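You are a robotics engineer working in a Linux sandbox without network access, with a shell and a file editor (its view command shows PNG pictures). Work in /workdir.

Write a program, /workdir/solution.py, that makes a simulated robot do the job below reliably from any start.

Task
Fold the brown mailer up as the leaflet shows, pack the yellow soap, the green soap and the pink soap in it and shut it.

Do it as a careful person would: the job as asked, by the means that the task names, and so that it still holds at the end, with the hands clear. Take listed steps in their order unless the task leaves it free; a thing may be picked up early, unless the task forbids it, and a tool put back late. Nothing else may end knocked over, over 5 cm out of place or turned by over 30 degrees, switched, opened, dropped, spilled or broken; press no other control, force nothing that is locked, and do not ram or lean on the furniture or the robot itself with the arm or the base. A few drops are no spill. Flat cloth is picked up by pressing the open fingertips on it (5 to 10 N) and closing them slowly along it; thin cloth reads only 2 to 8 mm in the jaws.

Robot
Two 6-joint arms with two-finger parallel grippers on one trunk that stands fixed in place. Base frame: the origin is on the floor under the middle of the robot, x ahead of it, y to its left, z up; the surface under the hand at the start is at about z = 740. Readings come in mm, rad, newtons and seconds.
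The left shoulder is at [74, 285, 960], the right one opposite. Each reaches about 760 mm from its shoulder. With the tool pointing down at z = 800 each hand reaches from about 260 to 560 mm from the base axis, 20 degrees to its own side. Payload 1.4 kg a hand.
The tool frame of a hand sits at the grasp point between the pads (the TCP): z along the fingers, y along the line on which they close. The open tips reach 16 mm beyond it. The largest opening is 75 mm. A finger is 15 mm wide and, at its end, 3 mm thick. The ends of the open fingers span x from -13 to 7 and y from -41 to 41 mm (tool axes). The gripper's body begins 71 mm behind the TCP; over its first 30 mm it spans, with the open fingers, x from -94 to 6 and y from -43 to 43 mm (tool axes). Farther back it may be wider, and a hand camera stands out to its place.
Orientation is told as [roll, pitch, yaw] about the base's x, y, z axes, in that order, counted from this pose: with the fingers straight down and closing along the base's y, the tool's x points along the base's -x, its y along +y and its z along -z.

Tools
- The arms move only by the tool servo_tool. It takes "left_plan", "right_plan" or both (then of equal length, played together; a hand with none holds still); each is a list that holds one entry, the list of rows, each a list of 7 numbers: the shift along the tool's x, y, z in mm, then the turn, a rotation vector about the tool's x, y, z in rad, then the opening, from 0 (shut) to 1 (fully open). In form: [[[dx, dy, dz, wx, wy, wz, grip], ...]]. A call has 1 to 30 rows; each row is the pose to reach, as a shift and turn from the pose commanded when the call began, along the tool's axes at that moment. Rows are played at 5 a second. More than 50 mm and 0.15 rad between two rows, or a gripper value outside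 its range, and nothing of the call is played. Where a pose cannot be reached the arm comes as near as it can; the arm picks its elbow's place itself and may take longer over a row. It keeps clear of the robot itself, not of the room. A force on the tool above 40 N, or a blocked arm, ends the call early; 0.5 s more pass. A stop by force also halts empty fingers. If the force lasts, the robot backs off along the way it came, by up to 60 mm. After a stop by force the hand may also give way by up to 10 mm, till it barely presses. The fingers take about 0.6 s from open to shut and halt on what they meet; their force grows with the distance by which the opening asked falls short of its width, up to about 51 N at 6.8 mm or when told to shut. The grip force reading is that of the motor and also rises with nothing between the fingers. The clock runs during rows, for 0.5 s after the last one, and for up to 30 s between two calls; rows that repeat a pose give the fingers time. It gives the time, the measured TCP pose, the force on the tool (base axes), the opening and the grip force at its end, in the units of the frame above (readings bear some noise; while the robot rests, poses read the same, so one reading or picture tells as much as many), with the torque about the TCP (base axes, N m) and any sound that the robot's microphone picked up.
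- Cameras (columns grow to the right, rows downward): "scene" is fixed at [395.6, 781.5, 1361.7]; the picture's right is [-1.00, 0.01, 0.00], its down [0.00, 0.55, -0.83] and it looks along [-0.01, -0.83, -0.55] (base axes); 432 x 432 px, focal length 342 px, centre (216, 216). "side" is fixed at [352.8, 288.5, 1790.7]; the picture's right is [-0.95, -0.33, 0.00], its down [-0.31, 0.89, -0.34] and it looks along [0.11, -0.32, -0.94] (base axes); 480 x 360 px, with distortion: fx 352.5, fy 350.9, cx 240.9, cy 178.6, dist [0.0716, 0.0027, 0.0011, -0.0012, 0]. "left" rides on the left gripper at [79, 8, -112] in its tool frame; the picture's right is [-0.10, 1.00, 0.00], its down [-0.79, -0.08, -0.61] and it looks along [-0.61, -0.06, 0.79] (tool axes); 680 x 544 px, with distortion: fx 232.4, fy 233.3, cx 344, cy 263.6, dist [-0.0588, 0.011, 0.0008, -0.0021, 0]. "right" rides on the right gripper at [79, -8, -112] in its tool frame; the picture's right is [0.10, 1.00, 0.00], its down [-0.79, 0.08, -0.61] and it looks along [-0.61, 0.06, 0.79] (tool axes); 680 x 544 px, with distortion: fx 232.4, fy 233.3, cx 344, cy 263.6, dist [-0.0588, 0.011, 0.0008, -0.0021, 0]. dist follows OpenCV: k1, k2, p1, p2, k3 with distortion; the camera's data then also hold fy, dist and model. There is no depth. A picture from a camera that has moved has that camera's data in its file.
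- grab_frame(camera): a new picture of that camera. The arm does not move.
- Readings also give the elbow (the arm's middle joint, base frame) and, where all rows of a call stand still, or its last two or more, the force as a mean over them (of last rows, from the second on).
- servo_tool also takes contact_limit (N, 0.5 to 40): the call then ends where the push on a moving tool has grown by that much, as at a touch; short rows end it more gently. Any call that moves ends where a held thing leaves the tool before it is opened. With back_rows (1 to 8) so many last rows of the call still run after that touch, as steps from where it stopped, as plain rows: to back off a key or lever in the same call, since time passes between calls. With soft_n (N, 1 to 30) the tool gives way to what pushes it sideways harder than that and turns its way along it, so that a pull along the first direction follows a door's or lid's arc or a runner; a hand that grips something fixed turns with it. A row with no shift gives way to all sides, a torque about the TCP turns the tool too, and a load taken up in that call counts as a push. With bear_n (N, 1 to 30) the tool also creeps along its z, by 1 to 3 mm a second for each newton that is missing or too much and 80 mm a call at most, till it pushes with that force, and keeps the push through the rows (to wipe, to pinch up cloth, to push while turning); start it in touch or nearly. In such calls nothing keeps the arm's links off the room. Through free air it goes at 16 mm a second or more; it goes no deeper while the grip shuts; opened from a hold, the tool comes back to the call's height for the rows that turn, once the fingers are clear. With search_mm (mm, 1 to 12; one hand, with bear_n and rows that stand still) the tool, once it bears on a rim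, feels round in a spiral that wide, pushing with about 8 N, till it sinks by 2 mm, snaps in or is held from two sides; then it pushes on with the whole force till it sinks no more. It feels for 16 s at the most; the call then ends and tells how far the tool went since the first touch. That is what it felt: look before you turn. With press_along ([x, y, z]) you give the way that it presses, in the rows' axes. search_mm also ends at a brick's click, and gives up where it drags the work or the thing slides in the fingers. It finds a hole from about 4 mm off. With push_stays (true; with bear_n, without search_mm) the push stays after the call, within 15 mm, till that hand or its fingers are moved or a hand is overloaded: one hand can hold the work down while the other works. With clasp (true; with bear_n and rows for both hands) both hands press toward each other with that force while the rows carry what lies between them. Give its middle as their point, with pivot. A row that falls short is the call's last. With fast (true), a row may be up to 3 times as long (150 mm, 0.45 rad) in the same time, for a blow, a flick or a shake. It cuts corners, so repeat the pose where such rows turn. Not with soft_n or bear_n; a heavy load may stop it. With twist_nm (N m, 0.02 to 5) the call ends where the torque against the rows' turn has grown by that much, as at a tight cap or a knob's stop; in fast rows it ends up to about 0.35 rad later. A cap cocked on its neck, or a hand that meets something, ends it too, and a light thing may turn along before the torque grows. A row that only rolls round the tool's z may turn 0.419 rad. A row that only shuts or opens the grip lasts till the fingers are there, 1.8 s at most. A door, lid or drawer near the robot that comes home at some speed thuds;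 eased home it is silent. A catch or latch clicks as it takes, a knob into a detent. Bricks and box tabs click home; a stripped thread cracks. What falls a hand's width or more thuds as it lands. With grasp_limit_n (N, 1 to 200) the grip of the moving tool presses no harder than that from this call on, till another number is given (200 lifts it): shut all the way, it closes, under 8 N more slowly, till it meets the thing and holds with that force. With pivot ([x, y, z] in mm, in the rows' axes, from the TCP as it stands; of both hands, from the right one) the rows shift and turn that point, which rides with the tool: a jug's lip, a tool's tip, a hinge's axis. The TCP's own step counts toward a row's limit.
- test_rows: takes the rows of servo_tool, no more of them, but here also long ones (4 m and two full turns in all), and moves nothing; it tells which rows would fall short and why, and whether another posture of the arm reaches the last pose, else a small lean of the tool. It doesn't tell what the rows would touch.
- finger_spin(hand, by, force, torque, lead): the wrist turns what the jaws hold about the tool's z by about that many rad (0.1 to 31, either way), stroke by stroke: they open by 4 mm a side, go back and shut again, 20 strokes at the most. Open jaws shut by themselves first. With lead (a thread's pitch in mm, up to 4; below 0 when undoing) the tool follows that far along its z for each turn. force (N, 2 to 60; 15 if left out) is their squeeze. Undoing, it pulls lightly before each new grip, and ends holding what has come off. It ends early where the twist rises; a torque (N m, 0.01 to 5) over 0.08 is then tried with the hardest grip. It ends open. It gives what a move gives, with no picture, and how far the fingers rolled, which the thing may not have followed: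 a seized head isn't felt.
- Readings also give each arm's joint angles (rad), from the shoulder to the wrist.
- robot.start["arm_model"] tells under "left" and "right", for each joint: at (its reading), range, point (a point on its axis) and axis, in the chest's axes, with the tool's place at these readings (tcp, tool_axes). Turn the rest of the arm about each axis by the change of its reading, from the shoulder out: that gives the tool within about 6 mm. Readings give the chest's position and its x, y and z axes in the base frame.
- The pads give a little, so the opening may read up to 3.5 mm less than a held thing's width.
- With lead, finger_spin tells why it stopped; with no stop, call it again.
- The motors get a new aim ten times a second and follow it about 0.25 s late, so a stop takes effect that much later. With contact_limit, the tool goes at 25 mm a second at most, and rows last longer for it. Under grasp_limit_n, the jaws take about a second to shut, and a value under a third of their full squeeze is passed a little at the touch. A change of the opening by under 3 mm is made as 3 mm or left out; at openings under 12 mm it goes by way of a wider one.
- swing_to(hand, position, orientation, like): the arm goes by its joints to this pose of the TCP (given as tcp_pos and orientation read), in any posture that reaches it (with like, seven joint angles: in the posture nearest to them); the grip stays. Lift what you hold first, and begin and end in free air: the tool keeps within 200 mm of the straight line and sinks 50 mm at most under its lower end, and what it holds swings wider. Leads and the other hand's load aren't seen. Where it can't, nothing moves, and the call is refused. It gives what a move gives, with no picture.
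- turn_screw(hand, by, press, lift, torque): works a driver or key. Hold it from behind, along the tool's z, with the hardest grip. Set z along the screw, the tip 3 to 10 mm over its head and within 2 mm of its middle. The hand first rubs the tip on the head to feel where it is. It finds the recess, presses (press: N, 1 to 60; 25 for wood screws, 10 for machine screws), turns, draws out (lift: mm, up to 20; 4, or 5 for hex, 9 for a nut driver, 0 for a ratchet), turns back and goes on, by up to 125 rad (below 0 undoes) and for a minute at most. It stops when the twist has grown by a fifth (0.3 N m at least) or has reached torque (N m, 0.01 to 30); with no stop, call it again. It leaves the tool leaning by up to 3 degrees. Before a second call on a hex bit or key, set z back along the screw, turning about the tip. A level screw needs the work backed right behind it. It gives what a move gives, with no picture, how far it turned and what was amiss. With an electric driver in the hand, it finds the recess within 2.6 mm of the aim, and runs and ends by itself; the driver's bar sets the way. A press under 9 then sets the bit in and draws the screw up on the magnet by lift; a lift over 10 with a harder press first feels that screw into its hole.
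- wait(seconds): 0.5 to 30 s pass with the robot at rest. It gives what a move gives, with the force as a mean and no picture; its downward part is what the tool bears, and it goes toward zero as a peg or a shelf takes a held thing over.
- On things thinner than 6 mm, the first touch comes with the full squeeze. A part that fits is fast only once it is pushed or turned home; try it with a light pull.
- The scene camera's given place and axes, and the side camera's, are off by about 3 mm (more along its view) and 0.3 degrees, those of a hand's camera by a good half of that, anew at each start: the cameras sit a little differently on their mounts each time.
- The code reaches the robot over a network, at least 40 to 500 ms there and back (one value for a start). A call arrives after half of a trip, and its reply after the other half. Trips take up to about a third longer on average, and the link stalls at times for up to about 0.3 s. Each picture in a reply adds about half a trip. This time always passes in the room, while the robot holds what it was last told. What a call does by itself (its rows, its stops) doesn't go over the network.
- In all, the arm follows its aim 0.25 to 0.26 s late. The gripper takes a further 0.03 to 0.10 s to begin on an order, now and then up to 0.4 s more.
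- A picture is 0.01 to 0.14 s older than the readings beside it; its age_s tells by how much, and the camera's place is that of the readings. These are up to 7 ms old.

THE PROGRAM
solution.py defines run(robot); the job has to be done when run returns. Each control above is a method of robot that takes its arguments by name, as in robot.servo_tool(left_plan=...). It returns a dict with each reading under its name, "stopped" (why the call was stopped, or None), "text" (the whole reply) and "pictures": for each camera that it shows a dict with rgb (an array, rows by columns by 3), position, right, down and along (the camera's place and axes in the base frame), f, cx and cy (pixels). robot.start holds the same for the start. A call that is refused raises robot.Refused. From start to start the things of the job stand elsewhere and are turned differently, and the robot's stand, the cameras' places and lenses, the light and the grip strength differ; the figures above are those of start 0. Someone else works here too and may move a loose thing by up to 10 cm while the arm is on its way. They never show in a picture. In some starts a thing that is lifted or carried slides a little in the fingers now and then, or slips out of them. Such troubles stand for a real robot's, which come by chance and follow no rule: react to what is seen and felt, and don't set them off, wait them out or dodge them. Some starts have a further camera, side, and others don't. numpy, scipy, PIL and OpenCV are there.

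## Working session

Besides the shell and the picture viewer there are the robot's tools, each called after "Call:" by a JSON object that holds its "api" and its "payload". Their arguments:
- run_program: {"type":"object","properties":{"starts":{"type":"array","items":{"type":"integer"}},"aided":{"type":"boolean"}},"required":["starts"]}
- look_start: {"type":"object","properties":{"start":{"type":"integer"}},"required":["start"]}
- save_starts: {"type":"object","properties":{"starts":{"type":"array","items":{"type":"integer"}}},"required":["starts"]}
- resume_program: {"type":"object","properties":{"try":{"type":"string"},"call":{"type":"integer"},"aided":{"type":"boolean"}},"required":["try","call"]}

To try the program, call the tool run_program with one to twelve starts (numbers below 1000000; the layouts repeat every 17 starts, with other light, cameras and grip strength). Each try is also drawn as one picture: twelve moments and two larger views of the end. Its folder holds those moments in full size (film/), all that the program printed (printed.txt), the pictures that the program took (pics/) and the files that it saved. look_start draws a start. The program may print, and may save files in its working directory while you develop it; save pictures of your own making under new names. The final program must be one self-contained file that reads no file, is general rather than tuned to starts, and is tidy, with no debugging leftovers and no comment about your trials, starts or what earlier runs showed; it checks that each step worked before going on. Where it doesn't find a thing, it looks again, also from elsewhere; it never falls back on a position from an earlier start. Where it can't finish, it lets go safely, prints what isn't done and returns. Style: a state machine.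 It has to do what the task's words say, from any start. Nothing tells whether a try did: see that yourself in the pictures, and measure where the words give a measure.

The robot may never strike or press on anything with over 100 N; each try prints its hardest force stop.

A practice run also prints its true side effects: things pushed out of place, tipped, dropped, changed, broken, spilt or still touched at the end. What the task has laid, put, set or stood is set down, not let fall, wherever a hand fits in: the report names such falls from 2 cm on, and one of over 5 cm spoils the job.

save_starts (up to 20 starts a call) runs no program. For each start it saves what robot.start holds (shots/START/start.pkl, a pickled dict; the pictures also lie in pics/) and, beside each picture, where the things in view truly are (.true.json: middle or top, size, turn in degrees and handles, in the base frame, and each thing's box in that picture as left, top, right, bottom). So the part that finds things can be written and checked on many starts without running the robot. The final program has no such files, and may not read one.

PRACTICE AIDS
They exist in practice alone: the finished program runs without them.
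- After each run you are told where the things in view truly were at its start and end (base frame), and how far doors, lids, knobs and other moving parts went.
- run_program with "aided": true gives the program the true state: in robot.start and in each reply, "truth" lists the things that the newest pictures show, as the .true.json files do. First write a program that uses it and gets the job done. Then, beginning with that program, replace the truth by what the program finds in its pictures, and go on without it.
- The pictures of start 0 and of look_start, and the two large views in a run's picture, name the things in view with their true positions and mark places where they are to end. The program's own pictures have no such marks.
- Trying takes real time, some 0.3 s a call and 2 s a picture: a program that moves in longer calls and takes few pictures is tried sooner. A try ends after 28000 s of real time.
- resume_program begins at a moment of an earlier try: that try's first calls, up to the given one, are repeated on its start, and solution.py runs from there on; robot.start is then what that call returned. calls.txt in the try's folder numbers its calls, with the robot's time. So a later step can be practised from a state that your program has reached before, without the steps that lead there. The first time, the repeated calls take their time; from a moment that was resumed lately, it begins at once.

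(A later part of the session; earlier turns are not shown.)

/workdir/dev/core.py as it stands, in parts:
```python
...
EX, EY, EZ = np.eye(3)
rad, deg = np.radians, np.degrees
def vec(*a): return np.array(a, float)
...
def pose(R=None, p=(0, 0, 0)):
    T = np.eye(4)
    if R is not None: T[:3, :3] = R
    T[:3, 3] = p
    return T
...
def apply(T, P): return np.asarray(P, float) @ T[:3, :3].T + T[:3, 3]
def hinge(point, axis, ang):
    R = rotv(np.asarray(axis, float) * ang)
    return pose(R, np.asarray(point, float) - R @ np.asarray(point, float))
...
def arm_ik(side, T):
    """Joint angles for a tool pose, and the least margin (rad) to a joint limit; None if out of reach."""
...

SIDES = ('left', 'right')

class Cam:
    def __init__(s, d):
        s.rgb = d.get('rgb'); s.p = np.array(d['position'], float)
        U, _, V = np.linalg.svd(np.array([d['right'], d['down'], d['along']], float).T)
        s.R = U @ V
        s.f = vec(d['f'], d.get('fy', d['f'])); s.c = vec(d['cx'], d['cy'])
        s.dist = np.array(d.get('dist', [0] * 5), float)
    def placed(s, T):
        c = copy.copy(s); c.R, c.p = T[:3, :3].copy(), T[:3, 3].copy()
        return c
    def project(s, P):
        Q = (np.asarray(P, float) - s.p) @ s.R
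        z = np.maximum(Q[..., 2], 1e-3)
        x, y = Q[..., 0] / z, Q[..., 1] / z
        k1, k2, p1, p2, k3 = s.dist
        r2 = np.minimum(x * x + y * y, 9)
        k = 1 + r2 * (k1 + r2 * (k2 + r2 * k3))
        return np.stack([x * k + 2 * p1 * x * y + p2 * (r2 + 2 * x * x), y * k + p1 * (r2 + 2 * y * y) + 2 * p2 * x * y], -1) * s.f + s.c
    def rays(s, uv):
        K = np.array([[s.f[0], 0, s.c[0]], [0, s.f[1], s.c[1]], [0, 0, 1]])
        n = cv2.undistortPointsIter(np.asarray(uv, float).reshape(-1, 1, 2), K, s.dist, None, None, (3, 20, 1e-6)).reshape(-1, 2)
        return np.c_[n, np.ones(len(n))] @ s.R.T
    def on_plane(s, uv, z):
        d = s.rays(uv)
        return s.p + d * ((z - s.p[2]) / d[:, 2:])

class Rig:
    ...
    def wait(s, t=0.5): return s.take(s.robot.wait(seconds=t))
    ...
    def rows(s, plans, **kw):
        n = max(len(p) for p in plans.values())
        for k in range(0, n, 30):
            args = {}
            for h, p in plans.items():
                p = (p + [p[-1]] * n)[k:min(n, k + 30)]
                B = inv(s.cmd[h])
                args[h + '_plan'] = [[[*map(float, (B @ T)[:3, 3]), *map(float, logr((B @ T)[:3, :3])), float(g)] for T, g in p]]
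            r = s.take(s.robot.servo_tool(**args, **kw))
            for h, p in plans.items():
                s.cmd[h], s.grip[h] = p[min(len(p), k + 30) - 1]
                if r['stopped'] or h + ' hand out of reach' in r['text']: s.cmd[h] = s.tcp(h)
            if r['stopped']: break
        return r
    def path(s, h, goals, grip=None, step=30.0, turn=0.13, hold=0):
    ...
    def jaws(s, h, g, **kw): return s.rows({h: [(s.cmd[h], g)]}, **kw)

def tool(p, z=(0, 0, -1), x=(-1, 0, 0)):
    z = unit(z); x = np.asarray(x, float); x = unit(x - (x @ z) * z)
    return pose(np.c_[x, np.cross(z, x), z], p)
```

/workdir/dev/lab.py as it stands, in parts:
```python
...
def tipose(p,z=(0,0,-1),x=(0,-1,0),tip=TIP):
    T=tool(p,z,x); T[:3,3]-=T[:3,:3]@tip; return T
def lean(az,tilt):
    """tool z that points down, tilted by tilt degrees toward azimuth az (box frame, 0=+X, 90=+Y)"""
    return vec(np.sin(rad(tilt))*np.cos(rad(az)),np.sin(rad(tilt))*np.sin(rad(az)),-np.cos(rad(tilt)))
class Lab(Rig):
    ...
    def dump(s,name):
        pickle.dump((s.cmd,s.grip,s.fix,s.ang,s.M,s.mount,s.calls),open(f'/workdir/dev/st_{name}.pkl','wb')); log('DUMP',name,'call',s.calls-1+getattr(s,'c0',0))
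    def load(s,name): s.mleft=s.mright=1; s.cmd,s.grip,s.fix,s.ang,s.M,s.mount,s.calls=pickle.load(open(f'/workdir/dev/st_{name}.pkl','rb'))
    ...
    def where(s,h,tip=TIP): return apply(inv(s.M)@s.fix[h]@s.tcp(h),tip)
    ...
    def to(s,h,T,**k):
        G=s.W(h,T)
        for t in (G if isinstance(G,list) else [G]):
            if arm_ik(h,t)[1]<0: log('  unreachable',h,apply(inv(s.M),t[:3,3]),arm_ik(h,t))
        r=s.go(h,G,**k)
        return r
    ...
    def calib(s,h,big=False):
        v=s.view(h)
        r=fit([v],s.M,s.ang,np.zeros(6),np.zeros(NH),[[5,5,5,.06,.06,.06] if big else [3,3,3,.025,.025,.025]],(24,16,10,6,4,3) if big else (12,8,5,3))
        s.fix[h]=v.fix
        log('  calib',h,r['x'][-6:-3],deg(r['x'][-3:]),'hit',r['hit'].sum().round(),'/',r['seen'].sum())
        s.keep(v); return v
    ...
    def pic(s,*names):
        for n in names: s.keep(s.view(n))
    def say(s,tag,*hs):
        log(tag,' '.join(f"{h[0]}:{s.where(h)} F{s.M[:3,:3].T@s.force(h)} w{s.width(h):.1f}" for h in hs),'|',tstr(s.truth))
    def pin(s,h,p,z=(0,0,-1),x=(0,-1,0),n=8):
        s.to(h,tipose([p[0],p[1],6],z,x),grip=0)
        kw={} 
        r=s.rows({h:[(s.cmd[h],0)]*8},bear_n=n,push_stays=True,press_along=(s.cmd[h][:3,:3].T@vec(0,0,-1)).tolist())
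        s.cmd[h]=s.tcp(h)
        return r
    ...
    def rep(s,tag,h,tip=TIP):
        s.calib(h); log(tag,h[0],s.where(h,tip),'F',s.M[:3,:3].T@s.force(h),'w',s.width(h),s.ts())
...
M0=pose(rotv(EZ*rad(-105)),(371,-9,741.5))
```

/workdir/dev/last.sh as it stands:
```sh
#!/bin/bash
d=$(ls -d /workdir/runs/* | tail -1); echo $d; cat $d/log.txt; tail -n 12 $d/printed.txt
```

```bash
cd /workdir/dev; python3 - <<'E'
s=open('core.py').read()
s=s.replace("""            if r['stopped']: break
""","""            if r['stopped'] or 'hand out of reach' in r['text']: break
""")
s=s.replace("SIDES = ('left', 'right')\n",'''SIDES = ('left', 'right')

def arm_balls(side, T, width=75.0):
    """The arm as balls (x, y, z, radius), or None if the pose is out of reach."""
    q, _ = arm_ik(side, T)
    if q is None: return None
    sg = 1.0 if side == 'left' else -1.0
    er = vec(np.cos(q[0]), -sg * np.sin(q[0]), 0)
    elbow = vec(60, 300 * sg, 960) + 20 * er + 264 * (np.sin(q[1]) * er + np.cos(q[1]) * EZ)
    a = np.pi / 2 - q[1] - q[2] - q[3]
    d = np.cos(a) * er + np.sin(a) * EZ
    wrist = apply(T, (-44, 0, -166.3)); knee = wrist - 74 * d
    out = np.cos(a) * EZ - np.sin(a) * er
    w = width / 2
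    hand = [(-44, 0, -115, 35), (88, 8 * sg, -118, 21), (35, 0, -120, 12)]
    for s in (-1, 1):
        hand += [(0, s * w, 6, 12), (-10, s * (w + 4), -16, 18), (-22, s * (w + 10), -42, 24), (-72, s * (w + 8), -62, 20),
                 (-72, s * 22, -78, 28), (-14, s * 22, -78, 28)]
    hand = np.array(hand, float); hand[:, :3] = apply(T, hand[:, :3])
    arm = [(*wrist, 37), (*(wrist + 66 * out), 37), (*(wrist + 33 * out), 37), (*knee, 53)]
    arm += [(*(knee + t * (elbow - knee)), 40) for t in (0.25, 0.5, 0.75)]
    return np.vstack([hand, arm])

def balls_gap(A, B):
    if A is None or B is None: return -999.0
    return float((np.linalg.norm(A[:, None, :3] - B[None, :, :3], axis=2) - A[:, None, 3] - B[None, :, 3]).min())
''')
open('core.py','w').write(s)
E
cat > t4.py <<'E'
from lab import *
import re,collections
D=pickle.load(open('clear.pkl','rb'))
b=[];ok=[];pairs=collections.defaultdict(list); body=[]
for L,gl,P,t in D:
    m=re.search(r'\(row (\d+): the arm would meet the other arm; short by ([\d.]+) mm',t)
    A=arm_balls('left',L,75*gl)
    if m:
        k=int(m[1])-1
        if k<2: continue
        T=pose(None,(0,-float(m[2]),0))@P[k]; B=arm_balls('right',T,75)
        if A is None or B is None: continue
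        d=np.linalg.norm(A[:, None, :3] - B[None, :, :3], axis=2) - A[:, None, 3] - B[None, :, 3]
        i,j=np.unravel_index(d.argmin(),d.shape); b.append(d.min()); pairs[i].append(d.min()); pairs[j].append(d.min())
    elif 'every' in t: ok.append(min(balls_gap(A,arm_balls('right',p,75)) for p in P[-10:]))
    m=re.search(r'\(row (\d+): the arm would meet the robot.s body; short by ([\d.]+) mm',t)
    if m: 
        B=arm_balls('right',P[int(m[1])-1]); 
        if B is not None: k=np.argmin(np.where(B[:,2]<960,B[:,0]-B[:,3],999)); print(m[1],m[2],k,B[k])
print(np.percentile(b,[0,1,5,25,50,75,95,99,100]),np.percentile(ok,[0,1,5]))
for k in sorted(pairs): print(k,len(pairs[k]),np.percentile(pairs[k],[0,50,90,100]))
E
python3 t4.py
```

```text
3 10.0 1 [ 151.1 -257.6  873.7   21. ]
2 17.0 1 [ 132.9 -295.7  874.5   21. ]
2 23.0 1 [ 102.7 -234.7  862.8   21. ]
2 28.0 1 [ 124.6 -281.5  842.    21. ]
3 5.0 1 [ 147.1 -324.6  874.1   21. ]
2 22.0 12 [ 173.  -180.6  841.6   20. ]
2 110.0 1 [  74.9 -268.8  873.1   21. ]
2 43.0 13 [ 102.1 -198.3  896.9   28. ]
2 42.0 12 [ 147.8 -185.2  845.    20. ]
2 85.0 1 [ 100.6 -262.3  909.8   21. ]
2 10.0 12 [ 175.9 -147.8  853.3   20. ]
2 33.0 1 [ 124.2 -288.1  912.7   21. ]
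2 22.0 12 [ 161.2 -250.4  856.1   20. ]
2 53.0 11 [ 153.  -158.1  825.2   24. ]
2 38.0 11 [ 153.5 -152.3  866.5   24. ]
2 43.0 12 [ 129.6 -138.2  924.2   20. ]
2 19.0 12 [ 128.3 -195.2  897.2   20. ]
3 4.0 12 [ 179.9 -169.4  871.4   20. ]
2 4.0 12 [ 181.9 -150.3  852.3   20. ]
2 19.0 12 [ 137.2 -164.6  873.4   20. ]
2 13.0 11 [ 154.8 -169.6  898.2   24. ]
2 6.0 1 [ 136.7 -307.1  949.1   21. ]
2 9.0 11 [ 169.5 -205.9  853.6   24. ]
2 40.0 12 [ 142.  -194.6  856.5   20. ]
2 13.0 12 [ 180.7 -179.4  854.4   20. ]
2 3.0 8 [ 210.6 -304.3  919.7   28. ]
2 74.0 1 [  71.3 -191.2  900.4   21. ]
2 9.0 1 [ 149.1 -320.1  866.8   21. ]
2 42.0 1 [ 146.  -138.6  831.    21. ]
3 11.0 9 [ 173.2 -289.   855.8   12. ]
2 10.0 12 [ 129.9 -245.4  929.7   20. ]
2 39.0 1 [  96.  -340.8  936.4   21. ]
[-50.2 -43.5 -37.2 -25.3 -14.2  -5.7   4.    8.3  18.7] [-48.3 -42.4 -39.6]
0 31 [-39.4 -20.   -4.    1.7]
1 86 [-37.1 -12.8  -2.9   5.8]
2 12 [-23.9 -14.   -6.4   2.8]
3 2 [-24.6 -13.3  -4.2  -1.9]
4 29 [-38.1 -23.   -9.1  -1.7]
5 64 [-43.9 -26.4  -6.8   2. ]
6 51 [-43.2 -18.4  -0.4  18.7]
7 97 [-50.2 -18.9  -1.7   7.2]
8 65 [-44.5 -21.   -7.6   2.3]
9 5 [-23.8 -23.   -6.2  -1.3]
10 21 [-41.3 -21.7  -7.3   7.9]
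11 95 [-44.1 -19.2  -5.6   6.3]
12 69 [-38.7 -19.2   3.2  13.8]
13 121 [-48.1 -19.2  -3.6   8.1]
14 52 [-50.2 -21.4  -5.9  -0.5]
15 6 [-9.9 -1.5 -0.7 -0.4]
16 167 [-14.6  -4.    6.3  18.7]
17 16 [-17.2  -9.4   0.1   7. ]
18 33 [-11.9  -4.9   0.6   4. ]
19 2 [-14.2 -12.6 -11.4 -11.1]
20 1 [-13.6 -13.6 -13.6 -13.6]
21 1 [-8.8 -8.8 -8.8 -8.8]
```

```bash
cd /workdir/dev; cat > t3.py <<'E'
from lab import *
import itertools
w=30;z=lean(90,10)
for XR in ((1,0,0),):
  T=tool([0,0,0],z,XR); sgn=-np.sign(T[1,1]); tip=vec(1.5,sgn*w/2,18)
  P=lambda y,h,zz=z: tipose([35,y,h],zz,XR,tip)
  path=[arm_balls('right',M0@t,w) for t in (P(-120,70),P(-120,0),P(-90,38),P(-65,38))]
  res=[]
  for y,az,t,xa in itertools.product((20,45,80,120),range(-90,91,30),(0,15,30,45),range(0,360,30)):
    L=M0@tipose([30,y,1.5],lean(az,t),(np.cos(rad(xa)),np.sin(rad(xa)),0))
    q,m=arm_ik('left',L)
    if m<0.1: continue
    B=arm_balls('left',L,0)
    if (B[3:,2]-B[3:,3]).min()<725 or B[1,2]<770: continue
    res.append((min(balls_gap(B,p) for p in path),y,az,t,xa,m))
  res.sort(reverse=True)
  for t in (0,15,30,45):
    for r in [r for r in res if r[3]==t][:4]: print(np.array(r))
E
python3 t3.py
```

```text
[-21.6  80.   90.    0.  330.    0.3]
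[-21.6  80.   60.    0.  330.    0.3]
[-21.6  80.   30.    0.  330.    0.3]
[-21.6  80.    0.    0.  330.    0.3]
[  1.8  80.   30.   15.  330.    0.7]
[  1.7  45.    0.   15.  330.    0.7]
[ 0.5 80.   0.  15.   0.   0.2]
[ -1.4  45.  -30.   15.    0.    0.1]
[  9.3 120.    0.   30.    0.    0.2]
[ 5.4 80.   0.  30.   0.   0.2]
[  4.1  80.    0.   30.  330.    0.8]
[  2.5 120.   30.   30.  330.    0.7]
[ 20.6 120.    0.   45.    0.    0.3]
[ 14.5  80.    0.   45.  330.    0.8]
[12.6 80.   0.  45.   0.   0.2]
[ 11.4 120.    0.   45.  330.    0.4]
```

```bash
cd /workdir/dev; cat >> lab.py <<'E'
def check(L,R,wl=0,wr=30,M=M0):
    A=arm_balls('left',M@L,wl); print('L',deg(arm_ik('left',M@L)[1]),[(round(deg(arm_ik('right',M@r)[1])),round(balls_gap(A,arm_balls('right',M@r,wr)))) for r in R])
E
cat > exp.py <<'E'
from lab import *
XL=(0,-1,0); XR=(0,-1,0); ZL=lean(0,20); PIN=(-70,-78)
w=30
def P(x,h,tilt=10):
    z=lean(180,tilt); T=tool([0,0,0],z,XR); sgn=np.sign(T[0,1])
    return tipose([x,-78,h],z,XR,vec(1.5,sgn*w/2,18))
tip=vec(1.5,np.sign(tool([0,0,0],x=XR)[0,1])*w/2,18)
def arc(a,r): return P(95+r*np.cos(rad(a)),r*np.sin(rad(a))-2.5)
def run(robot):
    g=Lab(robot)
    g.to('left',tipose([*PIN,110],ZL,XL)); g.calib('left',True)
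    g.to('left',tipose([*PIN,30],ZL,XL),grip=0); g.calib('left')
    g.pin('left',PIN,ZL,XL,n=22); g.say('pin','left')
    g.to('right',tipose([150,-78,90],x=XR)); g.calib('right',True)
    g.to('right',P(147,15),grip=w/75); g.rep('above','right',tip)
    g.to('right',P(147,-4),step=8); g.rep('down','right',tip)
    g.dump('a')
    g.to('right',[arc(0,36)],step=4); g.rep('in','right',tip)
    for a0,a1 in ((3,12),(15,24),(27,36),(39,48)):
        g.to('right',[arc(a,36) for a in range(a0,a1+1,3)],step=4); g.rep(f'arc{a1}','right',tip)
    g.dump('b')
    for x in (112,103):
        g.to('right',P(x,26),step=4); g.rep(f'x{x}','right',tip)
    g.dump('c')
    g.pic('scene')
if __name__=='__main__': check(tipose([*PIN,1],ZL,XL),[P(147,90),P(147,0),P(90,30)])
E
python3 exp.py
```

```text
L 61.30482740079972 [(46, 156), (39, 151), (51, 91)]
```

Call:
{"api": "run_program", "payload": {"starts": [0], "aided": true}}

```text
start 0: the program ran to its end; ended at 25 s after 27 calls; force stops 0; side effects: order box front is still touched; picture: runs/019_start0/film.png
truly, at the start (base frame, mm): brown mailer middle [371.0, -9.0, 741.0], turned -105.0 degrees; yellow soap middle [337.0, 270.0, 748.0], turned -115.0 degrees; brown mailer inside top [375.0, -10.0, 743.0], turned -105.0 degrees; green soap middle [333.0, -352.0, 748.0], turned -125.0 degrees; pink soap middle [510.0, -338.0, 748.0], turned -106.0 degrees; brown mailer right inner wall middle [320.0, -201.0, 741.0], turned to -0.0 degrees (shut 90.0, open 0.0); brown mailer right wall top middle [329.0, -168.0, 741.0], turned to -0.0 degrees (shut 90.0, open 0.0); brown mailer right outer wall middle [338.0, -134.0, 741.0], turned to -0.0 degrees (shut 90.0, open 0.0); brown mailer right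 back ear middle [420.0, -143.0, 741.0], turned to 0.0 degrees (shut 90.0, open 0.0); brown mailer front wall middle [291.0, 12.0, 741.0], turned to 0.0 degrees (shut 90.0, open 0.0); brown mailer right front ear middle [262.0, -102.0, 741.0], turned to -0.0 degrees (shut 90.0, open 0.0); brown mailer left front ear middle [322.0, 126.0, 741.0], turned to -0.0 degrees (shut 90.0, open 0.0); brown mailer right lid wing middle [502.0, -157.0, 741.0], turned to 0.0 degrees (shut 90.0, open 0.0); brown mailer left outer wall middle [404.0, 117.0, 741.0], turned to -0.0 degrees (shut 90.0, open 0.0); brown mailer back wall middle [452.0, -30.0, 741.0], turned to -0.0 degrees (shut 90.0, open 0.0); brown mailer left wall top middle [413.0, 151.0, 741.0], turned to -0.0 degrees (shut 90.0, open 0.0)
truly, at the end (base frame, mm): brown mailer middle [371.0, -9.0, 742.0], turned -105.0 degrees; yellow soap middle [337.0, 270.0, 748.0], turned -115.0 degrees; brown mailer inside top [375.0, -10.0, 743.0], turned -105.0 degrees; green soap middle [333.0, -352.0, 748.0], turned -125.0 degrees; pink soap middle [510.0, -338.0, 748.0], turned -106.0 degrees; brown mailer left front ear middle [322.0, 125.0, 742.0], turned to 0.0 degrees (shut 90.0, open 0.0); brown mailer right front ear middle [262.0, -102.0, 743.0], turned to 4.4 degrees (shut 90.0, open 0.0); brown mailer front wall middle [291.0, 12.0, 741.0], turned to -0.0 degrees (shut 90.0, open 0.0); brown mailer right outer wall middle [338.0, -135.0, 742.0], turned to -0.0 degrees (shut 90.0, open 0.0); brown mailer left outer wall middle [404.0, 116.0, 742.0], turned to 0.0 degrees (shut 90.0, open 0.0); brown mailer right wall top middle [329.0, -169.0, 742.0], turned to -0.0 degrees (shut 90.0, open 0.0); brown mailer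 left wall top middle [413.0, 150.0, 742.0], turned to -0.0 degrees (shut 90.0, open 0.0); brown mailer right inner wall middle [320.0, -201.0, 742.0], turned to -0.0 degrees (shut 90.0, open 0.0); brown mailer left inner wall middle [422.0, 183.0, 742.0], turned to -0.0 degrees (shut 90.0, open 0.0); brown mailer right back ear middle [420.0, -144.0, 742.0], turned to -0.0 degrees (shut 90.0, open 0.0); brown mailer left back ear middle [480.0, 84.0, 742.0], turned to 0.0 degrees (shut 90.0, open 0.0)
truly, parts that move: brown mailer right inner wall turns from 90 (shut) to 0 (open) degrees: -0 at the start, -0 to -0 on the way, -0 at the end; brown mailer right wall top turns from 90 (shut) to 0 (open) degrees: -0 at the start, -0 to -0 on the way, -0 at the end; brown mailer right outer wall turns from 90 (shut) to 0 (open) degrees: -0 at the start, -0 to -0 on the way, -0 at the end; brown mailer right back ear turns from 90 (shut) to 0 (open) degrees: 0 at the start, 0 to 0 on the way, -0 at the end; brown mailer front wall turns from 90 (shut) to 0 (open) degrees: 0 at the start, 0 to 0 on the way, -0 at the end; brown mailer right front ear turns from 90 (shut) to 0 (open) degrees: -0 at the start, -0 to 19.9 on the way, 4.4 at the end; brown mailer left front ear turns from 90 (shut) to 0 (open) degrees: -0 at the start, -0 to -0 on the way, 0 at the end; brown mailer right lid wing turns from 90 (shut) to 0 (open) degrees: 0 at the start, 0 to 0 on the way, 0 at the end
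```

```bash
cd /workdir/dev; ./last.sh | grep -v calib
```

```text
/workdir/runs/019_start0
  mount left [  75.5    6.7 -109.4] 0.73
pin l:[-69.  -81.2  -0.7] F[-6.1  1.  18.6] w0.0 | box [371.0, -9.0, 742.0] yaw -105.0 tilt 0 front=-0 back=-0 fearL=0 bearL=0 outerL=0 topL=-0 innerL=-0 fearR=0 outerR=-0 topR=-0 innerR=-0
  mount right [  81.9   -7.1 -114.6] 0.94
above r [153.5 -83.9  16.2] F [-0.8 -0.4  1.1] w 30.5 box [371.0, -9.0, 742.0] yaw -105.0 tilt 0
down r [150.8 -82.   -1.8] F [ 1.1 -1.   6.7] w 30.5 box [371.0, -9.0, 742.0] yaw -105.0 tilt 0
DUMP a call 12
in r [150.6 -82.2  -1.9] F [ 6.6  0.8 10. ] w 31.0 box [371.0, -9.0, 742.0] yaw -105.0 tilt 0
arc12 r [142.  -81.4   1.5] F [ 2.9 -0.6 -3.3] w 30.7 box [371.0, -9.0, 742.0] yaw -105.0 tilt 0 fearR=4
arc24 r [140.7 -81.5   9.6] F [ 3.5  1.9 -2.9] w 30.7 box [371.0, -9.0, 742.0] yaw -105.0 tilt 0 fearR=13
arc36 r [139.  -81.6  15.2] F [ 3.9  0.6 -3.9] w 30.7 box [371.0, -9.0, 742.0] yaw -105.0 tilt 0 fearR=20
arc48 r [121.8 -78.3  22.2] F [-0.8  1.1 -2.7] w 30.5 box [371.0, -9.0, 742.0] yaw -105.0 tilt 0 fearR=4
DUMP b call 22
x112 r [111.9 -75.5  26. ] F [ 2.5 -1.1  0.6] w 30.5 box [371.0, -9.0, 742.0] yaw -105.0 tilt 0 fearR=4
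x103 r [102.6 -75.8  26.2] F [ 3.3 -2.   1.6] w 30.5 box [371.0, -9.0, 742.0] yaw -105.0 tilt 0 fearR=4
DUMP c call 26
```

```bash
cd /workdir/dev; cat > exp.py <<'E'
from lab import *
XL=(0,-1,0); XR=(0,-1,0); ZL=lean(0,20); PIN=(-70,-78)
w=30
def P(x,h,tilt=10):
    z=lean(180,tilt); T=tool([0,0,0],z,XR); sgn=np.sign(T[0,1])
    return tipose([x,-78,h],z,XR,vec(1.5,sgn*w/2,18))
tip=vec(1.5,np.sign(tool([0,0,0],x=XR)[0,1])*w/2,18)
def G(a,r=42): return hinge((95,0,0),-EY,rad(a))@tool([95+r,-78,0],-EX,XR)
def run(robot):
    g=Lab(robot); g.load('c')
    g.to('right',[P(155,26),P(153,10,45)]); g.rep('pre','right',tip)
    g.to('right',P(150,0,45),step=5); g.rep('down','right',tip)
    g.to('right',P(125,0.5,45),step=5); g.rep('in','right',tip)
    g.to('right',G(45),step=5); g.rep('G45','right',tip)
    g.dump('d')
    for a in (45,70,90,110,130):
        g.jaws('right',0,grasp_limit_n=12)
        if a>45: g.to('right',[G(b) for b in range(a-20,a+1,10)],turn=.1)
        g.rep(f'hold{a}','right',vec(0,0,0))
        g.jaws('right',0.8); g.rep('open','right',vec(0,0,0))
        if a==90: g.wait(20); g.rep('wait','right',vec(0,0,0))
    g.dump('e')
    g.pic('scene')
if __name__=='__main__': check(tipose([*PIN,1],ZL,XL),[P(150,0,45),G(45),G(90),G(110),G(130)])
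E
python3 exp.py
```

```text
L 61.30482740079972 [(18, 185), (20, 158), (54, 90), (29, 19), (0, -43)]
```

Call:
{"api": "resume_program", "payload": {"try": "runs/019_start0", "call": 26, "aided": true}}

```text
start 0: the program ran to its end; ended at 88 s after 35 calls; force stops 0; side effects: order box front is still touched; picture: runs/020_start0/film.png
truly, at the start (base frame, mm): brown mailer middle [371.0, -9.0, 741.0], turned -105.0 degrees; yellow soap middle [337.0, 270.0, 748.0], turned -115.0 degrees; brown mailer inside top [375.0, -10.0, 743.0], turned -105.0 degrees; green soap middle [333.0, -352.0, 748.0], turned -125.0 degrees; pink soap middle [510.0, -338.0, 748.0], turned -106.0 degrees; brown mailer right inner wall middle [320.0, -201.0, 741.0], turned to -0.0 degrees (shut 90.0, open 0.0); brown mailer right wall top middle [329.0, -168.0, 741.0], turned to -0.0 degrees (shut 90.0, open 0.0); brown mailer right outer wall middle [338.0, -134.0, 741.0], turned to -0.0 degrees (shut 90.0, open 0.0); brown mailer right back ear middle [420.0, -143.0, 741.0], turned to 0.0 degrees (shut 90.0, open 0.0); brown mailer front wall middle [291.0, 12.0, 741.0], turned to 0.0 degrees (shut 90.0, open 0.0); brown mailer right front ear middle [262.0, -102.0, 741.0], turned to -0.0 degrees (shut 90.0, open 0.0); brown mailer left front ear middle [322.0, 126.0, 741.0], turned to -0.0 degrees (shut 90.0, open 0.0); brown mailer right lid wing middle [502.0, -157.0, 741.0], turned to 0.0 degrees (shut 90.0, open 0.0); brown mailer left outer wall middle [404.0, 117.0, 741.0], turned to -0.0 degrees (shut 90.0, open 0.0); brown mailer back wall middle [452.0, -30.0, 741.0], turned to -0.0 degrees (shut 90.0, open 0.0); brown mailer left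 wall top middle [413.0, 151.0, 741.0], turned to -0.0 degrees (shut 90.0, open 0.0)
truly, at the end (base frame, mm): brown mailer middle [370.0, -11.0, 742.0], turned -105.0 degrees; yellow soap middle [337.0, 270.0, 748.0], turned -115.0 degrees; brown mailer inside top [374.0, -12.0, 743.0], turned -105.0 degrees; green soap middle [333.0, -352.0, 748.0], turned -125.0 degrees; pink soap middle [510.0, -338.0, 748.0], turned -106.0 degrees; brown mailer left front ear middle [322.0, 124.0, 742.0], turned to 0.0 degrees (shut 90.0, open 0.0); brown mailer right front ear middle [261.0, -103.0, 743.0], turned to 4.4 degrees (shut 90.0, open 0.0); brown mailer front wall middle [290.0, 10.0, 741.0], turned to -0.0 degrees (shut 90.0, open 0.0); brown mailer left outer wall middle [404.0, 115.0, 742.0], turned to 0.0 degrees (shut 90.0, open 0.0); brown mailer right outer wall middle [337.0, -136.0, 742.0], turned to -0.0 degrees (shut 90.0, open 0.0); brown mailer left wall top middle [413.0, 149.0, 742.0], turned to -0.0 degrees (shut 90.0, open 0.0); brown mailer right wall top middle [328.0, -170.0, 742.0], turned to 0.0 degrees (shut 90.0, open 0.0); brown mailer left inner wall middle [421.0, 181.0, 742.0], turned to -0.0 degrees (shut 90.0, open 0.0); brown mailer right inner wall middle [319.0, -203.0, 742.0], turned to 0.0 degrees (shut 90.0, open 0.0); brown mailer left back ear middle [479.0, 82.0, 742.0], turned to 0.0 degrees (shut 90.0, open 0.0); brown mailer right back ear middle [419.0, -145.0, 742.0], turned to -0.0 degrees (shut 90.0, open 0.0)
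truly, parts that move: brown mailer right inner wall turns from 90 (shut) to 0 (open) degrees: -0 at the start, -0 to -0 on the way, 0 at the end; brown mailer right wall top turns from 90 (shut) to 0 (open) degrees: -0 at the start, -0 to -0 on the way, 0 at the end; brown mailer right outer wall turns from 90 (shut) to 0 (open) degrees: -0 at the start, -0 to -0 on the way, -0 at the end; brown mailer right back ear turns from 90 (shut) to 0 (open) degrees: 0 at the start, 0 to 0 on the way, -0 at the end; brown mailer front wall turns from 90 (shut) to 0 (open) degrees: 0 at the start, 0 to 0 on the way, -0 at the end; brown mailer right front ear turns from 90 (shut) to 0 (open) degrees: -0 at the start, -0 to 19.9 on the way, 4.4 at the end; brown mailer left front ear turns from 90 (shut) to 0 (open) degrees: -0 at the start, -0 to -0 on the way, 0 at the end; brown mailer right lid wing turns from 90 (shut) to 0 (open) degrees: 0 at the start, 0 to 0 on the way, 0 at the end
```

```bash
cd /workdir/dev; ./last.sh | grep -v calib
```

```text
/workdir/runs/020_start0
   > right hand out of reach, approached as far as the arm can: row 6 (row 6: the arm would meet the robot's body; short by 4.0 mm and 0.122 rad)
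pre r [155.4 -79.1  14.1] F [0.2 0.4 2.8] w 30.5 box [371.0, -9.0, 742.0] yaw -105.0 tilt 0 fearR=4
   > right hand out of reach, approached as far as the arm can: row 1 (row 1: the arm would meet the robot's body; short by 5.0 mm and 0.087 rad)
down r [154.5 -79.1  14.1] F [-0.4 -0.4  2.1] w 30.5 box [371.0, -9.0, 742.0] yaw -105.0 tilt 0 fearR=4
   > right hand out of reach, approached as far as the arm can: row 1 (row 1: the arm would meet the robot's body; short by 5.0 mm and 0.052 rad)
in r [154.5 -79.1  14. ] F [-0.4 -1.2  2.7] w 30.5 box [371.0, -9.0, 742.0] yaw -105.0 tilt 0 fearR=4
   > right hand out of reach, approached as far as the arm can: row 1 (row 1: the arm would meet the robot's body; short by 4.0 mm and 0.035 rad)
G45 r [154.5 -79.1  13.9] F [-0.3 -0.4  2.9] w 30.5 box [371.0, -9.0, 742.0] yaw -105.0 tilt 0 fearR=4
DUMP d call 34
hold45 r [150.3 -78.6  36.2] F [-0.5  0.1  0.3] w 0.0 box [371.0, -9.0, 742.0] yaw -105.0 tilt 0 fearR=4
open r [150.4 -78.8  36.6] F [-0.8  0.1 -0.5] w 59.8 box [371.0, -9.0, 742.0] yaw -105.0 tilt 0 fearR=4
   > right hand out of reach, approached as far as the arm can: row 1 (row 1: the arm would meet the robot's body; short by 14.0 mm and 0.087 rad)
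hold70 r [149.1 -76.8  37.1] F [-1.  -0.7  0.6] w 0.0 box [371.0, -10.0, 742.0] yaw -105.0 tilt 0 fearR=4
open r [149.2 -76.9  37.1] F [ 0.4 -0.2 -0.1] w 59.8 box [371.0, -10.0, 742.0] yaw -105.0 tilt 0 fearR=4
hold90 r [ 89.7 -76.6  45.1] F [ 2.8 -1.5  1.5] w 0.0 box [371.0, -10.0, 742.0] yaw -105.0 tilt 0 fearR=4
open r [ 92.5 -77.3  45. ] F [ 0.9 -0.3  0.8] w 60.2 box [371.0, -10.0, 742.0] yaw -105.0 tilt 0 fearR=4
wait r [ 92.8 -77.6  44.5] F [0.2 0.  0.6] w 60.2 box [370.0, -10.0, 742.0] yaw -105.0 tilt 0 fearR=4
hold110 r [ 75.6 -76.   39.6] F [ 3.2 -1.3  1.4] w 1.0 box [370.0, -10.0, 742.0] yaw -105.0 tilt 0 fearR=4
open r [ 76.7 -76.4  39.9] F [ 0.3 -0.1  0.5] w 60.2 box [370.0, -11.0, 742.0] yaw -105.0 tilt 0 fearR=4
   > right hand out of reach, approached as far as the arm can: row 4 (row 4: the arm would meet the other arm; short by 5.0 mm and 0.122 rad)
hold130 r [ 72.2 -77.4  37.5] F [ 3.4 -1.4  1.5] w 0.0 box [370.0, -11.0, 742.0] yaw -105.0 tilt 0 fearR=4
open r [ 72.1 -77.6  37.5] F [ 0.2 -0.1 -0. ] w 59.5 box [370.0, -11.0, 742.0] yaw -105.0 tilt 0 fearR=4
DUMP e call 60
```

```bash
cd /workdir/dev; python3 - <<'E'
s=open('core.py').read()
s=s.replace("def balls_gap(A, B):",'''def body_gap(A):
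    """How far the balls keep from the plate that carries the arms."""
    if A is None: return -999.0
    d = np.maximum(np.abs(A[:, :3] - (0, 0, 866)) - (146, 420, 26), 0)
    return float((np.linalg.norm(d, axis=1) - A[:, 3]).min())

def balls_gap(A, B):''')
open('core.py','w').write(s)
s=open('lab.py').read()
s=s.replace("round(balls_gap(A,arm_balls('right',M@r,wr))))","round(balls_gap(A,arm_balls('right',M@r,wr))),round(body_gap(arm_balls('right',M@r,wr))))")
open('lab.py','w').write(s)
E
cat > exp.py <<'E'
from lab import *
Y=78
XL=(0,-1,0); XR=(0,-1,0); ZL=lean(0,25); PIN=(-80,Y)
w=30
def P(x,h,tilt=10):
    z=lean(180,tilt); T=tool([0,0,0],z,XR); sgn=np.sign(T[0,1])
    return tipose([x,Y,h],z,XR,vec(1.5,sgn*w/2,18))
tip=vec(1.5,np.sign(tool([0,0,0],x=XR)[0,1])*w/2,18)
def arc(a,r): return P(95+r*np.cos(rad(a)),48*np.sin(rad(a))*.85-1.5,10+a*.8)
def G(a,r=42): return hinge((95,0,0),-EY,rad(a))@tool([95+r,Y,0],-EX,XR)
def run(robot):
    g=Lab(robot)
    g.to('left',tipose([*PIN,110],ZL,XL)); g.calib('left',True)
    g.to('left',tipose([*PIN,30],ZL,XL),grip=0); g.calib('left')
    g.pin('left',PIN,ZL,XL,n=22); g.say('pin','left')
    g.to('right',tipose([150,Y,90],x=XR)); g.calib('right',True)
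    g.to('right',P(146,15),grip=w/75); g.rep('above','right',tip)
    g.to('right',P(146,-4),step=8); g.rep('down','right',tip)
    g.dump('a')
    g.to('right',P(128,-4),step=6); g.rep('in','right',tip)
    for h in (-3,-2,-1):
        g.to('right',P(128,h),hold=1); g.rep(f'h{h}','right',tip)
    for a0,a1 in ((3,12),(15,24),(27,36),(39,45)):
        g.to('right',[arc(a,33) for a in range(a0,a1+1,3)],step=4); g.rep(f'arc{a1}','right',tip)
    g.dump('b')
    g.to('right',G(45),step=5); g.rep('G45','right',tip)
    g.dump('d')
    g.to('left',tipose([-150,Y,90],ZL,XL))
    for a in (45,70,90,110):
        g.jaws('right',0,grasp_limit_n=12)
        if a>45: g.to('right',[G(b) for b in range(a-20,a+1,10)],turn=.1)
        g.rep(f'hold{a}','right',vec(0,0,0))
        g.jaws('right',0.8); g.rep('open','right',vec(0,0,0))
        if a==90: g.wait(20); g.rep('wait','right',vec(0,0,0))
    g.dump('e')
    g.pic('scene')
if __name__=='__main__': check(tipose([*PIN,1],ZL,XL),[P(150,0,45),G(45),G(90),G(110),G(130)])
E
python3 exp.py
```

```text
L 32.96364168061137 [(45, 198, 133), (46, 171, 139), (39, 119, 168), (12, 51, 182), (-57, -999, -999)]
```

Call:
{"api": "run_program", "payload": {"starts": [0], "aided": true}}

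```text
start 0: the program ran to its end; ended at 80 s after 53 calls; force stops 0; side effects: none; picture: runs/021_start0/film.png
truly, at the start (base frame, mm): brown mailer middle [371.0, -9.0, 741.0], turned -105.0 degrees; yellow soap middle [337.0, 270.0, 748.0], turned -115.0 degrees; brown mailer inside top [375.0, -10.0, 743.0], turned -105.0 degrees; green soap middle [333.0, -352.0, 748.0], turned -125.0 degrees; pink soap middle [510.0, -338.0, 748.0], turned -106.0 degrees; brown mailer right inner wall middle [320.0, -201.0, 741.0], turned to -0.0 degrees (shut 90.0, open 0.0); brown mailer right wall top middle [329.0, -168.0, 741.0], turned to -0.0 degrees (shut 90.0, open 0.0); brown mailer right outer wall middle [338.0, -134.0, 741.0], turned to -0.0 degrees (shut 90.0, open 0.0); brown mailer right back ear middle [420.0, -143.0, 741.0], turned to 0.0 degrees (shut 90.0, open 0.0); brown mailer front wall middle [291.0, 12.0, 741.0], turned to 0.0 degrees (shut 90.0, open 0.0); brown mailer right front ear middle [262.0, -102.0, 741.0], turned to -0.0 degrees (shut 90.0, open 0.0); brown mailer left front ear middle [322.0, 126.0, 741.0], turned to -0.0 degrees (shut 90.0, open 0.0); brown mailer right lid wing middle [502.0, -157.0, 741.0], turned to 0.0 degrees (shut 90.0, open 0.0); brown mailer left outer wall middle [404.0, 117.0, 741.0], turned to -0.0 degrees (shut 90.0, open 0.0); brown mailer back wall middle [452.0, -30.0, 741.0], turned to -0.0 degrees (shut 90.0, open 0.0); brown mailer left wall top middle [413.0, 151.0, 741.0], turned to -0.0 degrees (shut 90.0, open 0.0)
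truly, at the end (base frame, mm): brown mailer middle [375.0, 8.0, 742.0], turned -104.0 degrees; yellow soap middle [337.0, 270.0, 748.0], turned -115.0 degrees; brown mailer inside top [379.0, 7.0, 743.0], turned -104.0 degrees; green soap middle [333.0, -352.0, 748.0], turned -125.0 degrees; pink soap middle [510.0, -338.0, 748.0], turned -106.0 degrees; brown mailer right back ear middle [426.0, -125.0, 743.0], turned to 2.8 degrees (shut 90.0, open 0.0); brown mailer back wall middle [456.0, -12.0, 742.0], turned to -0.0 degrees (shut 90.0, open 0.0); brown mailer left back ear middle [483.0, 103.0, 742.0], turned to 0.0 degrees (shut 90.0, open 0.0); brown mailer right lid wing middle [508.0, -138.0, 742.0], turned to 0.0 degrees (shut 90.0, open 0.0); brown mailer right outer wall middle [344.0, -118.0, 742.0], turned to 0.0 degrees (shut 90.0, open 0.0); brown mailer left outer wall middle [407.0, 135.0, 742.0], turned to 0.0 degrees (shut 90.0, open 0.0); brown mailer lid middle [535.0, -31.0, 742.0], turned to 0.0 degrees (shut 90.0, open 0.0); brown mailer left lid wing middle [561.0, 75.0, 742.0], turned to 0.1 degrees (shut 90.0, open 0.0); brown mailer left wall top middle [415.0, 168.0, 742.0], turned to 0.0 degrees (shut 90.0, open 0.0); brown mailer right wall top middle [335.0, -151.0, 742.0], turned to 0.0 degrees (shut 90.0, open 0.0); brown mailer left inner wall middle [423.0, 201.0, 742.0], turned to 0.0 degrees (shut 90.0, open 0.0)
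truly, parts that move: brown mailer right inner wall turns from 90 (shut) to 0 (open) degrees: -0 at the start, -0 to -0 on the way, 0 at the end; brown mailer right wall top turns from 90 (shut) to 0 (open) degrees: -0 at the start, -0 to -0 on the way, 0 at the end; brown mailer right outer wall turns from 90 (shut) to 0 (open) degrees: -0 at the start, -0 to -0 on the way, 0 at the end; brown mailer right back ear turns from 90 (shut) to 0 (open) degrees: 0 at the start, 0 to 17.4 on the way, 2.8 at the end; brown mailer front wall turns from 90 (shut) to 0 (open) degrees: 0 at the start, 0 to 0 on the way, -0 at the end; brown mailer right front ear turns from 90 (shut) to 0 (open) degrees: -0 at the start, -0 to -0 on the way, -0 at the end; brown mailer left front ear turns from 90 (shut) to 0 (open) degrees: -0 at the start, -0 to -0 on the way, -0 at the end; brown mailer right lid wing turns from 90 (shut) to 0 (open) degrees: 0 at the start, 0 to 0 on the way, 0 at the end
```

```bash
cd /workdir/dev; ./last.sh | grep -v calib
```

```text
/workdir/runs/021_start0
  mount left [  75.5    6.7 -109.7] 0.73
pin l:[-78.3  74.6  -3.9] F[-4.8 -2.4 14.5] w0.0 | box [371.0, -9.0, 742.0] yaw -105.0 tilt 0 front=-0 back=-0 lid=0 tuck=-0 fearL=-0 bearL=0 wingL=0 outerL=0 topL=-0 innerL=-0 bearR=0
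  mount right [  81.9   -7.2 -114.6] 0.72
above r [149.   73.1  17.3] F [-0.5 -0.2  2. ] w 30.5 box [371.0, -9.0, 742.0] yaw -105.0 tilt 0
down r [149.   74.   -1.2] F [ 1.  -3.8  5.6] w 30.5 box [371.0, -9.0, 742.0] yaw -105.0 tilt 0
DUMP a call 12
in r [141.9  74.4  -1.1] F [ 5.6 -2.3  5.8] w 30.7 box [371.0, -9.0, 742.0] yaw -105.0 tilt 0
h-3 r [141.8  74.4  -1.2] F [ 6.9 -3.2  6. ] w 30.7 box [371.0, -9.0, 742.0] yaw -105.0 tilt 0
h-2 r [141.8  74.4  -1.2] F [ 6.8 -2.4  4.7] w 30.7 box [371.0, -9.0, 742.0] yaw -105.0 tilt 0
h-1 r [141.8  74.4  -1.2] F [ 6.6 -2.6  3.7] w 30.7 box [371.0, -9.0, 742.0] yaw -105.0 tilt 0
arc12 r [141.8  74.4  -0.1] F [ 2.3  4.1 -2.3] w 30.7 box [371.0, -9.0, 742.0] yaw -105.0 tilt 0 bearR=1
arc24 r [141.2  74.4   6.7] F [ 2.3  4.6 -1.8] w 30.7 box [371.0, -9.0, 742.0] yaw -105.0 tilt 0 bearR=9
arc36 r [140.6  74.4   9.9] F [ 6.1  5.1 -1.3] w 31.0 box [371.0, -9.0, 742.0] yaw -105.0 tilt 0 bearR=12
arc45 r [139.6  74.4  13.7] F [9.6 0.4 3.6] w 31.2 box [371.0, -9.0, 742.0] yaw -105.0 tilt 0 bearR=17
DUMP b call 28
G45 r [141.6  74.4   0.9] F [18.1 -0.1 15.8] w 31.0 box [371.0, -9.0, 742.0] yaw -105.0 tilt 0 bearR=2
DUMP d call 30
hold45 r [140.8  76.6  29.5] F [ 0.7 -1.1  1.5] w 0.0 box [375.0, 7.0, 742.0] yaw -104.0 tilt 0 bearR=2
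open r [136.6  76.9  34.7] F [1.2 0.8 3.7] w 59.3 box [375.0, 6.0, 742.0] yaw -104.0 tilt 0 bearR=2
hold70 r [106.9  77.9  42.6] F [ 2.1 -3.5  1.7] w 0.0 box [375.0, 8.0, 742.0] yaw -104.0 tilt 0 bearR=3
open r [109.2  76.3  41.8] F [ 0.6 -0.9  1.1] w 60.2 box [375.0, 8.0, 742.0] yaw -104.0 tilt 0 bearR=3
hold90 r [89.6 80.1 44. ] F [ 3.7 -4.2  0.7] w 0.7 box [375.0, 8.0, 742.0] yaw -104.0 tilt 0 bearR=3
open r [92.3 78.5 44.2] F [ 0.1 -0.3 -0.1] w 60.2 box [375.0, 8.0, 742.0] yaw -104.0 tilt 0 bearR=3
wait r [92.3 78.6 44.2] F [-0.  -0.1  0. ] w 60.2 box [375.0, 8.0, 742.0] yaw -104.0 tilt 0 bearR=3
hold110 r [73.7 81.9 39.6] F [ 4.4 -5.1  0.2] w 0.0 box [375.0, 8.0, 742.0] yaw -104.0 tilt 0 bearR=3
open r [76.1 80.6 40.7] F [-0.4  0.5 -0. ] w 60.0 box [375.0, 8.0, 742.0] yaw -104.0 tilt 0 bearR=3
DUMP e call 52
```

```bash
cd /workdir/dev; cat > exp.py <<'E'
from lab import *
Y=78
XL=(0,-1,0); XR=(0,-1,0); ZL=lean(0,25); PIN=(-80,Y)
w=30
def P(x,h,tilt=10):
    z=lean(180,tilt); T=tool([0,0,0],z,XR); sgn=np.sign(T[0,1])
    return tipose([x,Y,h],z,XR,vec(1.5,sgn*w/2,18))
tip=vec(1.5,np.sign(tool([0,0,0],x=XR)[0,1])*w/2,18)
def arc(a): return P(95+(48-16)*np.cos(rad(a)),(48-3.5)*np.sin(rad(a))-1)
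def G(a,r=42): return hinge((95,0,0),-EY,rad(a))@tool([95+r,Y,0],-EX,XR)
def run(robot):
    g=Lab(robot); g.load('a')
    g.to('right',P(128,-4),step=6); g.rep('in','right',tip)
    for a0,a1 in ((0,12),(15,24),(27,36),(39,48),(51,60)):
        g.to('right',[arc(a) for a in range(a0,a1+1,3)],step=4); g.rep(f'arc{a1}','right',tip)
    g.dump('b')
    g.to('right',P(140,50)); g.rep('off','right',tip)
    g.to('right',[P(150,25,45),P(135,10,45),G(45)]); g.rep('G45','right',tip)
    g.dump('d')
    g.to('left',tipose([-150,Y,90],ZL,XL))
    for a in (45,70,90,110):
        g.jaws('right',0,grasp_limit_n=12)
        if a>45: g.to('right',[G(b) for b in range(a-20,a+1,10)],turn=.1)
        g.rep(f'hold{a}','right',vec(0,0,0))
        g.jaws('right',0.8); g.rep('open','right',vec(0,0,0))
        if a==90: g.wait(20); g.rep('wait','right',vec(0,0,0))
    g.dump('e')
    g.pic('scene')
E
```

```text
(no output)
```

Call:
{"api": "resume_program", "payload": {"try": "runs/021_start0", "call": 12, "aided": true}}

```text
start 0: the program ran to its end; ended at 80 s after 39 calls; force stops 0; side effects: none; picture: runs/022_start0/film.png
truly, at the start (base frame, mm): brown mailer middle [371.0, -9.0, 741.0], turned -105.0 degrees; yellow soap middle [337.0, 270.0, 748.0], turned -115.0 degrees; brown mailer inside top [375.0, -10.0, 743.0], turned -105.0 degrees; green soap middle [333.0, -352.0, 748.0], turned -125.0 degrees; pink soap middle [510.0, -338.0, 748.0], turned -106.0 degrees; brown mailer right inner wall middle [320.0, -201.0, 741.0], turned to -0.0 degrees (shut 90.0, open 0.0); brown mailer right wall top middle [329.0, -168.0, 741.0], turned to -0.0 degrees (shut 90.0, open 0.0); brown mailer right outer wall middle [338.0, -134.0, 741.0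], turned to -0.0 degrees (shut 90.0, open 0.0); brown mailer right back ear middle [420.0, -143.0, 741.0], turned to 0.0 degrees (shut 90.0, open 0.0); brown mailer front wall middle [291.0, 12.0, 741.0], turned to 0.0 degrees (shut 90.0, open 0.0); brown mailer right front ear middle [262.0, -102.0, 741.0], turned to -0.0 degrees (shut 90.0, open 0.0); brown mailer left front ear middle [322.0, 126.0, 741.0], turned to -0.0 degrees (shut 90.0, open 0.0); brown mailer right lid wing middle [502.0, -157.0, 741.0], turned to 0.0 degrees (shut 90.0, open 0.0); brown mailer left outer wall middle [404.0, 117.0, 741.0], turned to -0.0 degrees (shut 90.0, open 0.0); brown mailer back wall middle [452.0, -30.0, 741.0], turned to -0.0 degrees (shut 90.0, open 0.0); brown mailer left wall top middle [413.0, 151.0, 741.0], turned to -0.0 degrees (shut 90.0, open 0.0)
truly, at the end (base frame, mm): brown mailer middle [384.0, 38.0, 742.0], turned -103.0 degrees; yellow soap middle [337.0, 270.0, 748.0], turned -115.0 degrees; brown mailer inside top [387.0, 37.0, 743.0], turned -103.0 degrees; green soap middle [333.0, -352.0, 748.0], turned -125.0 degrees; pink soap middle [510.0, -338.0, 748.0], turned -106.0 degrees; brown mailer right back ear middle [436.0, -93.0, 752.0], turned to 26.6 degrees (shut 90.0, open 0.0); brown mailer back wall middle [464.0, 19.0, 742.0], turned to -0.0 degrees (shut 90.0, open 0.0); brown mailer left back ear middle [490.0, 134.0, 742.0], turned to 0.2 degrees (shut 90.0, open 0.0); brown mailer right lid wing middle [518.0, -107.0, 742.0], turned to 0.1 degrees (shut 90.0, open 0.0); brown mailer right outer wall middle [354.0, -88.0, 742.0], turned to -0.0 degrees (shut 90.0, open 0.0); brown mailer left lid wing middle [569.0, 107.0, 742.0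], turned to 0.2 degrees (shut 90.0, open 0.0); brown mailer right wall top middle [346.0, -122.0, 742.0], turned to 0.0 degrees (shut 90.0, open 0.0); brown mailer lid middle [544.0, 0.0, 742.0], turned to 0.0 degrees (shut 90.0, open 0.0); brown mailer left outer wall middle [414.0, 165.0, 742.0], turned to 0.0 degrees (shut 90.0, open 0.0); brown mailer left wall top middle [422.0, 199.0, 742.0], turned to 0.0 degrees (shut 90.0, open 0.0); brown mailer right inner wall middle [338.0, -155.0, 742.0], turned to 0.0 degrees (shut 90.0, open 0.0)
truly, parts that move: brown mailer right inner wall turns from 90 (shut) to 0 (open) degrees: -0 at the start, -0 to -0 on the way, 0 at the end; brown mailer right wall top turns from 90 (shut) to 0 (open) degrees: -0 at the start, -0 to -0 on the way, 0 at the end; brown mailer right outer wall turns from 90 (shut) to 0 (open) degrees: -0 at the start, -0 to 0.1 on the way, -0 at the end; brown mailer right back ear turns from 90 (shut) to 0 (open) degrees: 0 at the start, 0 to 62.9 on the way, 26.6 at the end; brown mailer front wall turns from 90 (shut) to 0 (open) degrees: 0 at the start, 0 to 0 on the way, -0 at the end; brown mailer right front ear turns from 90 (shut) to 0 (open) degrees: -0 at the start, -0 to -0 on the way, -0 at the end; brown mailer left front ear turns from 90 (shut) to 0 (open) degrees: -0 at the start, -0 to -0 on the way, -0 at the end; brown mailer right lid wing turns from 90 (shut) to 0 (open) degrees: 0 at the start, 0 to 0.1 on the way, 0.1 at the end
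```

```bash
cd /workdir/dev; ./last.sh | grep -v calib
```

```text
/workdir/runs/022_start0
in r [142.   74.2  -1.2] F [ 5.9 -3.   5.9] w 30.7 box [371.0, -9.0, 742.0] yaw -105.0 tilt 0
arc12 r [141.7  74.3   2.5] F [ 4.2  0.7 -3. ] w 30.7 box [371.0, -9.0, 742.0] yaw -105.0 tilt 0 bearR=4
arc24 r [140.1  74.3  12.3] F [ 3.9  0.5 -1.9] w 30.7 box [371.0, -9.0, 742.0] yaw -105.0 tilt 0 bearR=16
arc36 r [136.7  74.3  21.1] F [ 4.   0.5 -2. ] w 30.7 box [371.0, -9.0, 742.0] yaw -105.0 tilt 0 bearR=28
arc48 r [131.6  74.4  28.8] F [ 4.   0.4 -0.6] w 30.7 box [371.0, -9.0, 742.0] yaw -105.0 tilt 0 bearR=39
arc60 r [125.4  74.5  35.2] F [ 3.9 -1.   0.3] w 30.7 box [371.0, -9.0, 742.0] yaw -105.0 tilt 0 bearR=50
DUMP b call 24
off r [140.5  74.6  47. ] F [-1.8  4.1 -1.7] w 30.5 box [371.0, -9.0, 742.0] yaw -105.0 tilt 0 bearR=21
G45 r [124.8  74.4   5.2] F [ 1.4 -2.1  2.6] w 30.5 box [371.0, -9.0, 742.0] yaw -105.0 tilt 0 bearR=25
DUMP d call 28
hold45 r [134.7  77.4  32.4] F [ 1.  -1.5  2. ] w 3.8 box [374.0, 2.0, 742.0] yaw -104.0 tilt 0 bearR=38
open r [132.8  78.   35.2] F [0.6 0.3 4. ] w 59.5 box [374.0, 2.0, 742.0] yaw -104.0 tilt 0 bearR=22
hold70 r [120.   76.4  50.4] F [ 2.  -2.5  6.1] w 2.4 box [381.0, 29.0, 741.0] yaw -104.0 tilt 0 back=1 bearR=63
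open r [134.2  77.2  42.3] F [ 0.9 -1.5  1.9] w 59.5 box [382.0, 31.0, 742.0] yaw -104.0 tilt 0 bearR=29
hold90 r [88.9 80.4 44.3] F [ 4.  -3.8  1.2] w 0.0 box [384.0, 38.0, 742.0] yaw -103.0 tilt 0 bearR=27
open r [91.5 79.3 44.3] F [ 0.1 -0.   0.1] w 59.8 box [384.0, 38.0, 742.0] yaw -103.0 tilt 0 bearR=27
wait r [91.6 79.3 44.2] F [ 0.1 -0.1 -0. ] w 59.8 box [384.0, 38.0, 742.0] yaw -103.0 tilt 0 bearR=27
  unreachable right [79.4 75.4 39.6] (None, -1.0)
hold110 r [76.2 81.4 40.5] F [ 4.1 -4.1  0.3] w 0.2 box [384.0, 38.0, 742.0] yaw -103.0 tilt 0 bearR=27
open r [78.8 79.5 41.7] F [-0.  -0.   0.2] w 60.2 box [384.0, 38.0, 742.0] yaw -103.0 tilt 0 bearR=27
DUMP e call 50
```

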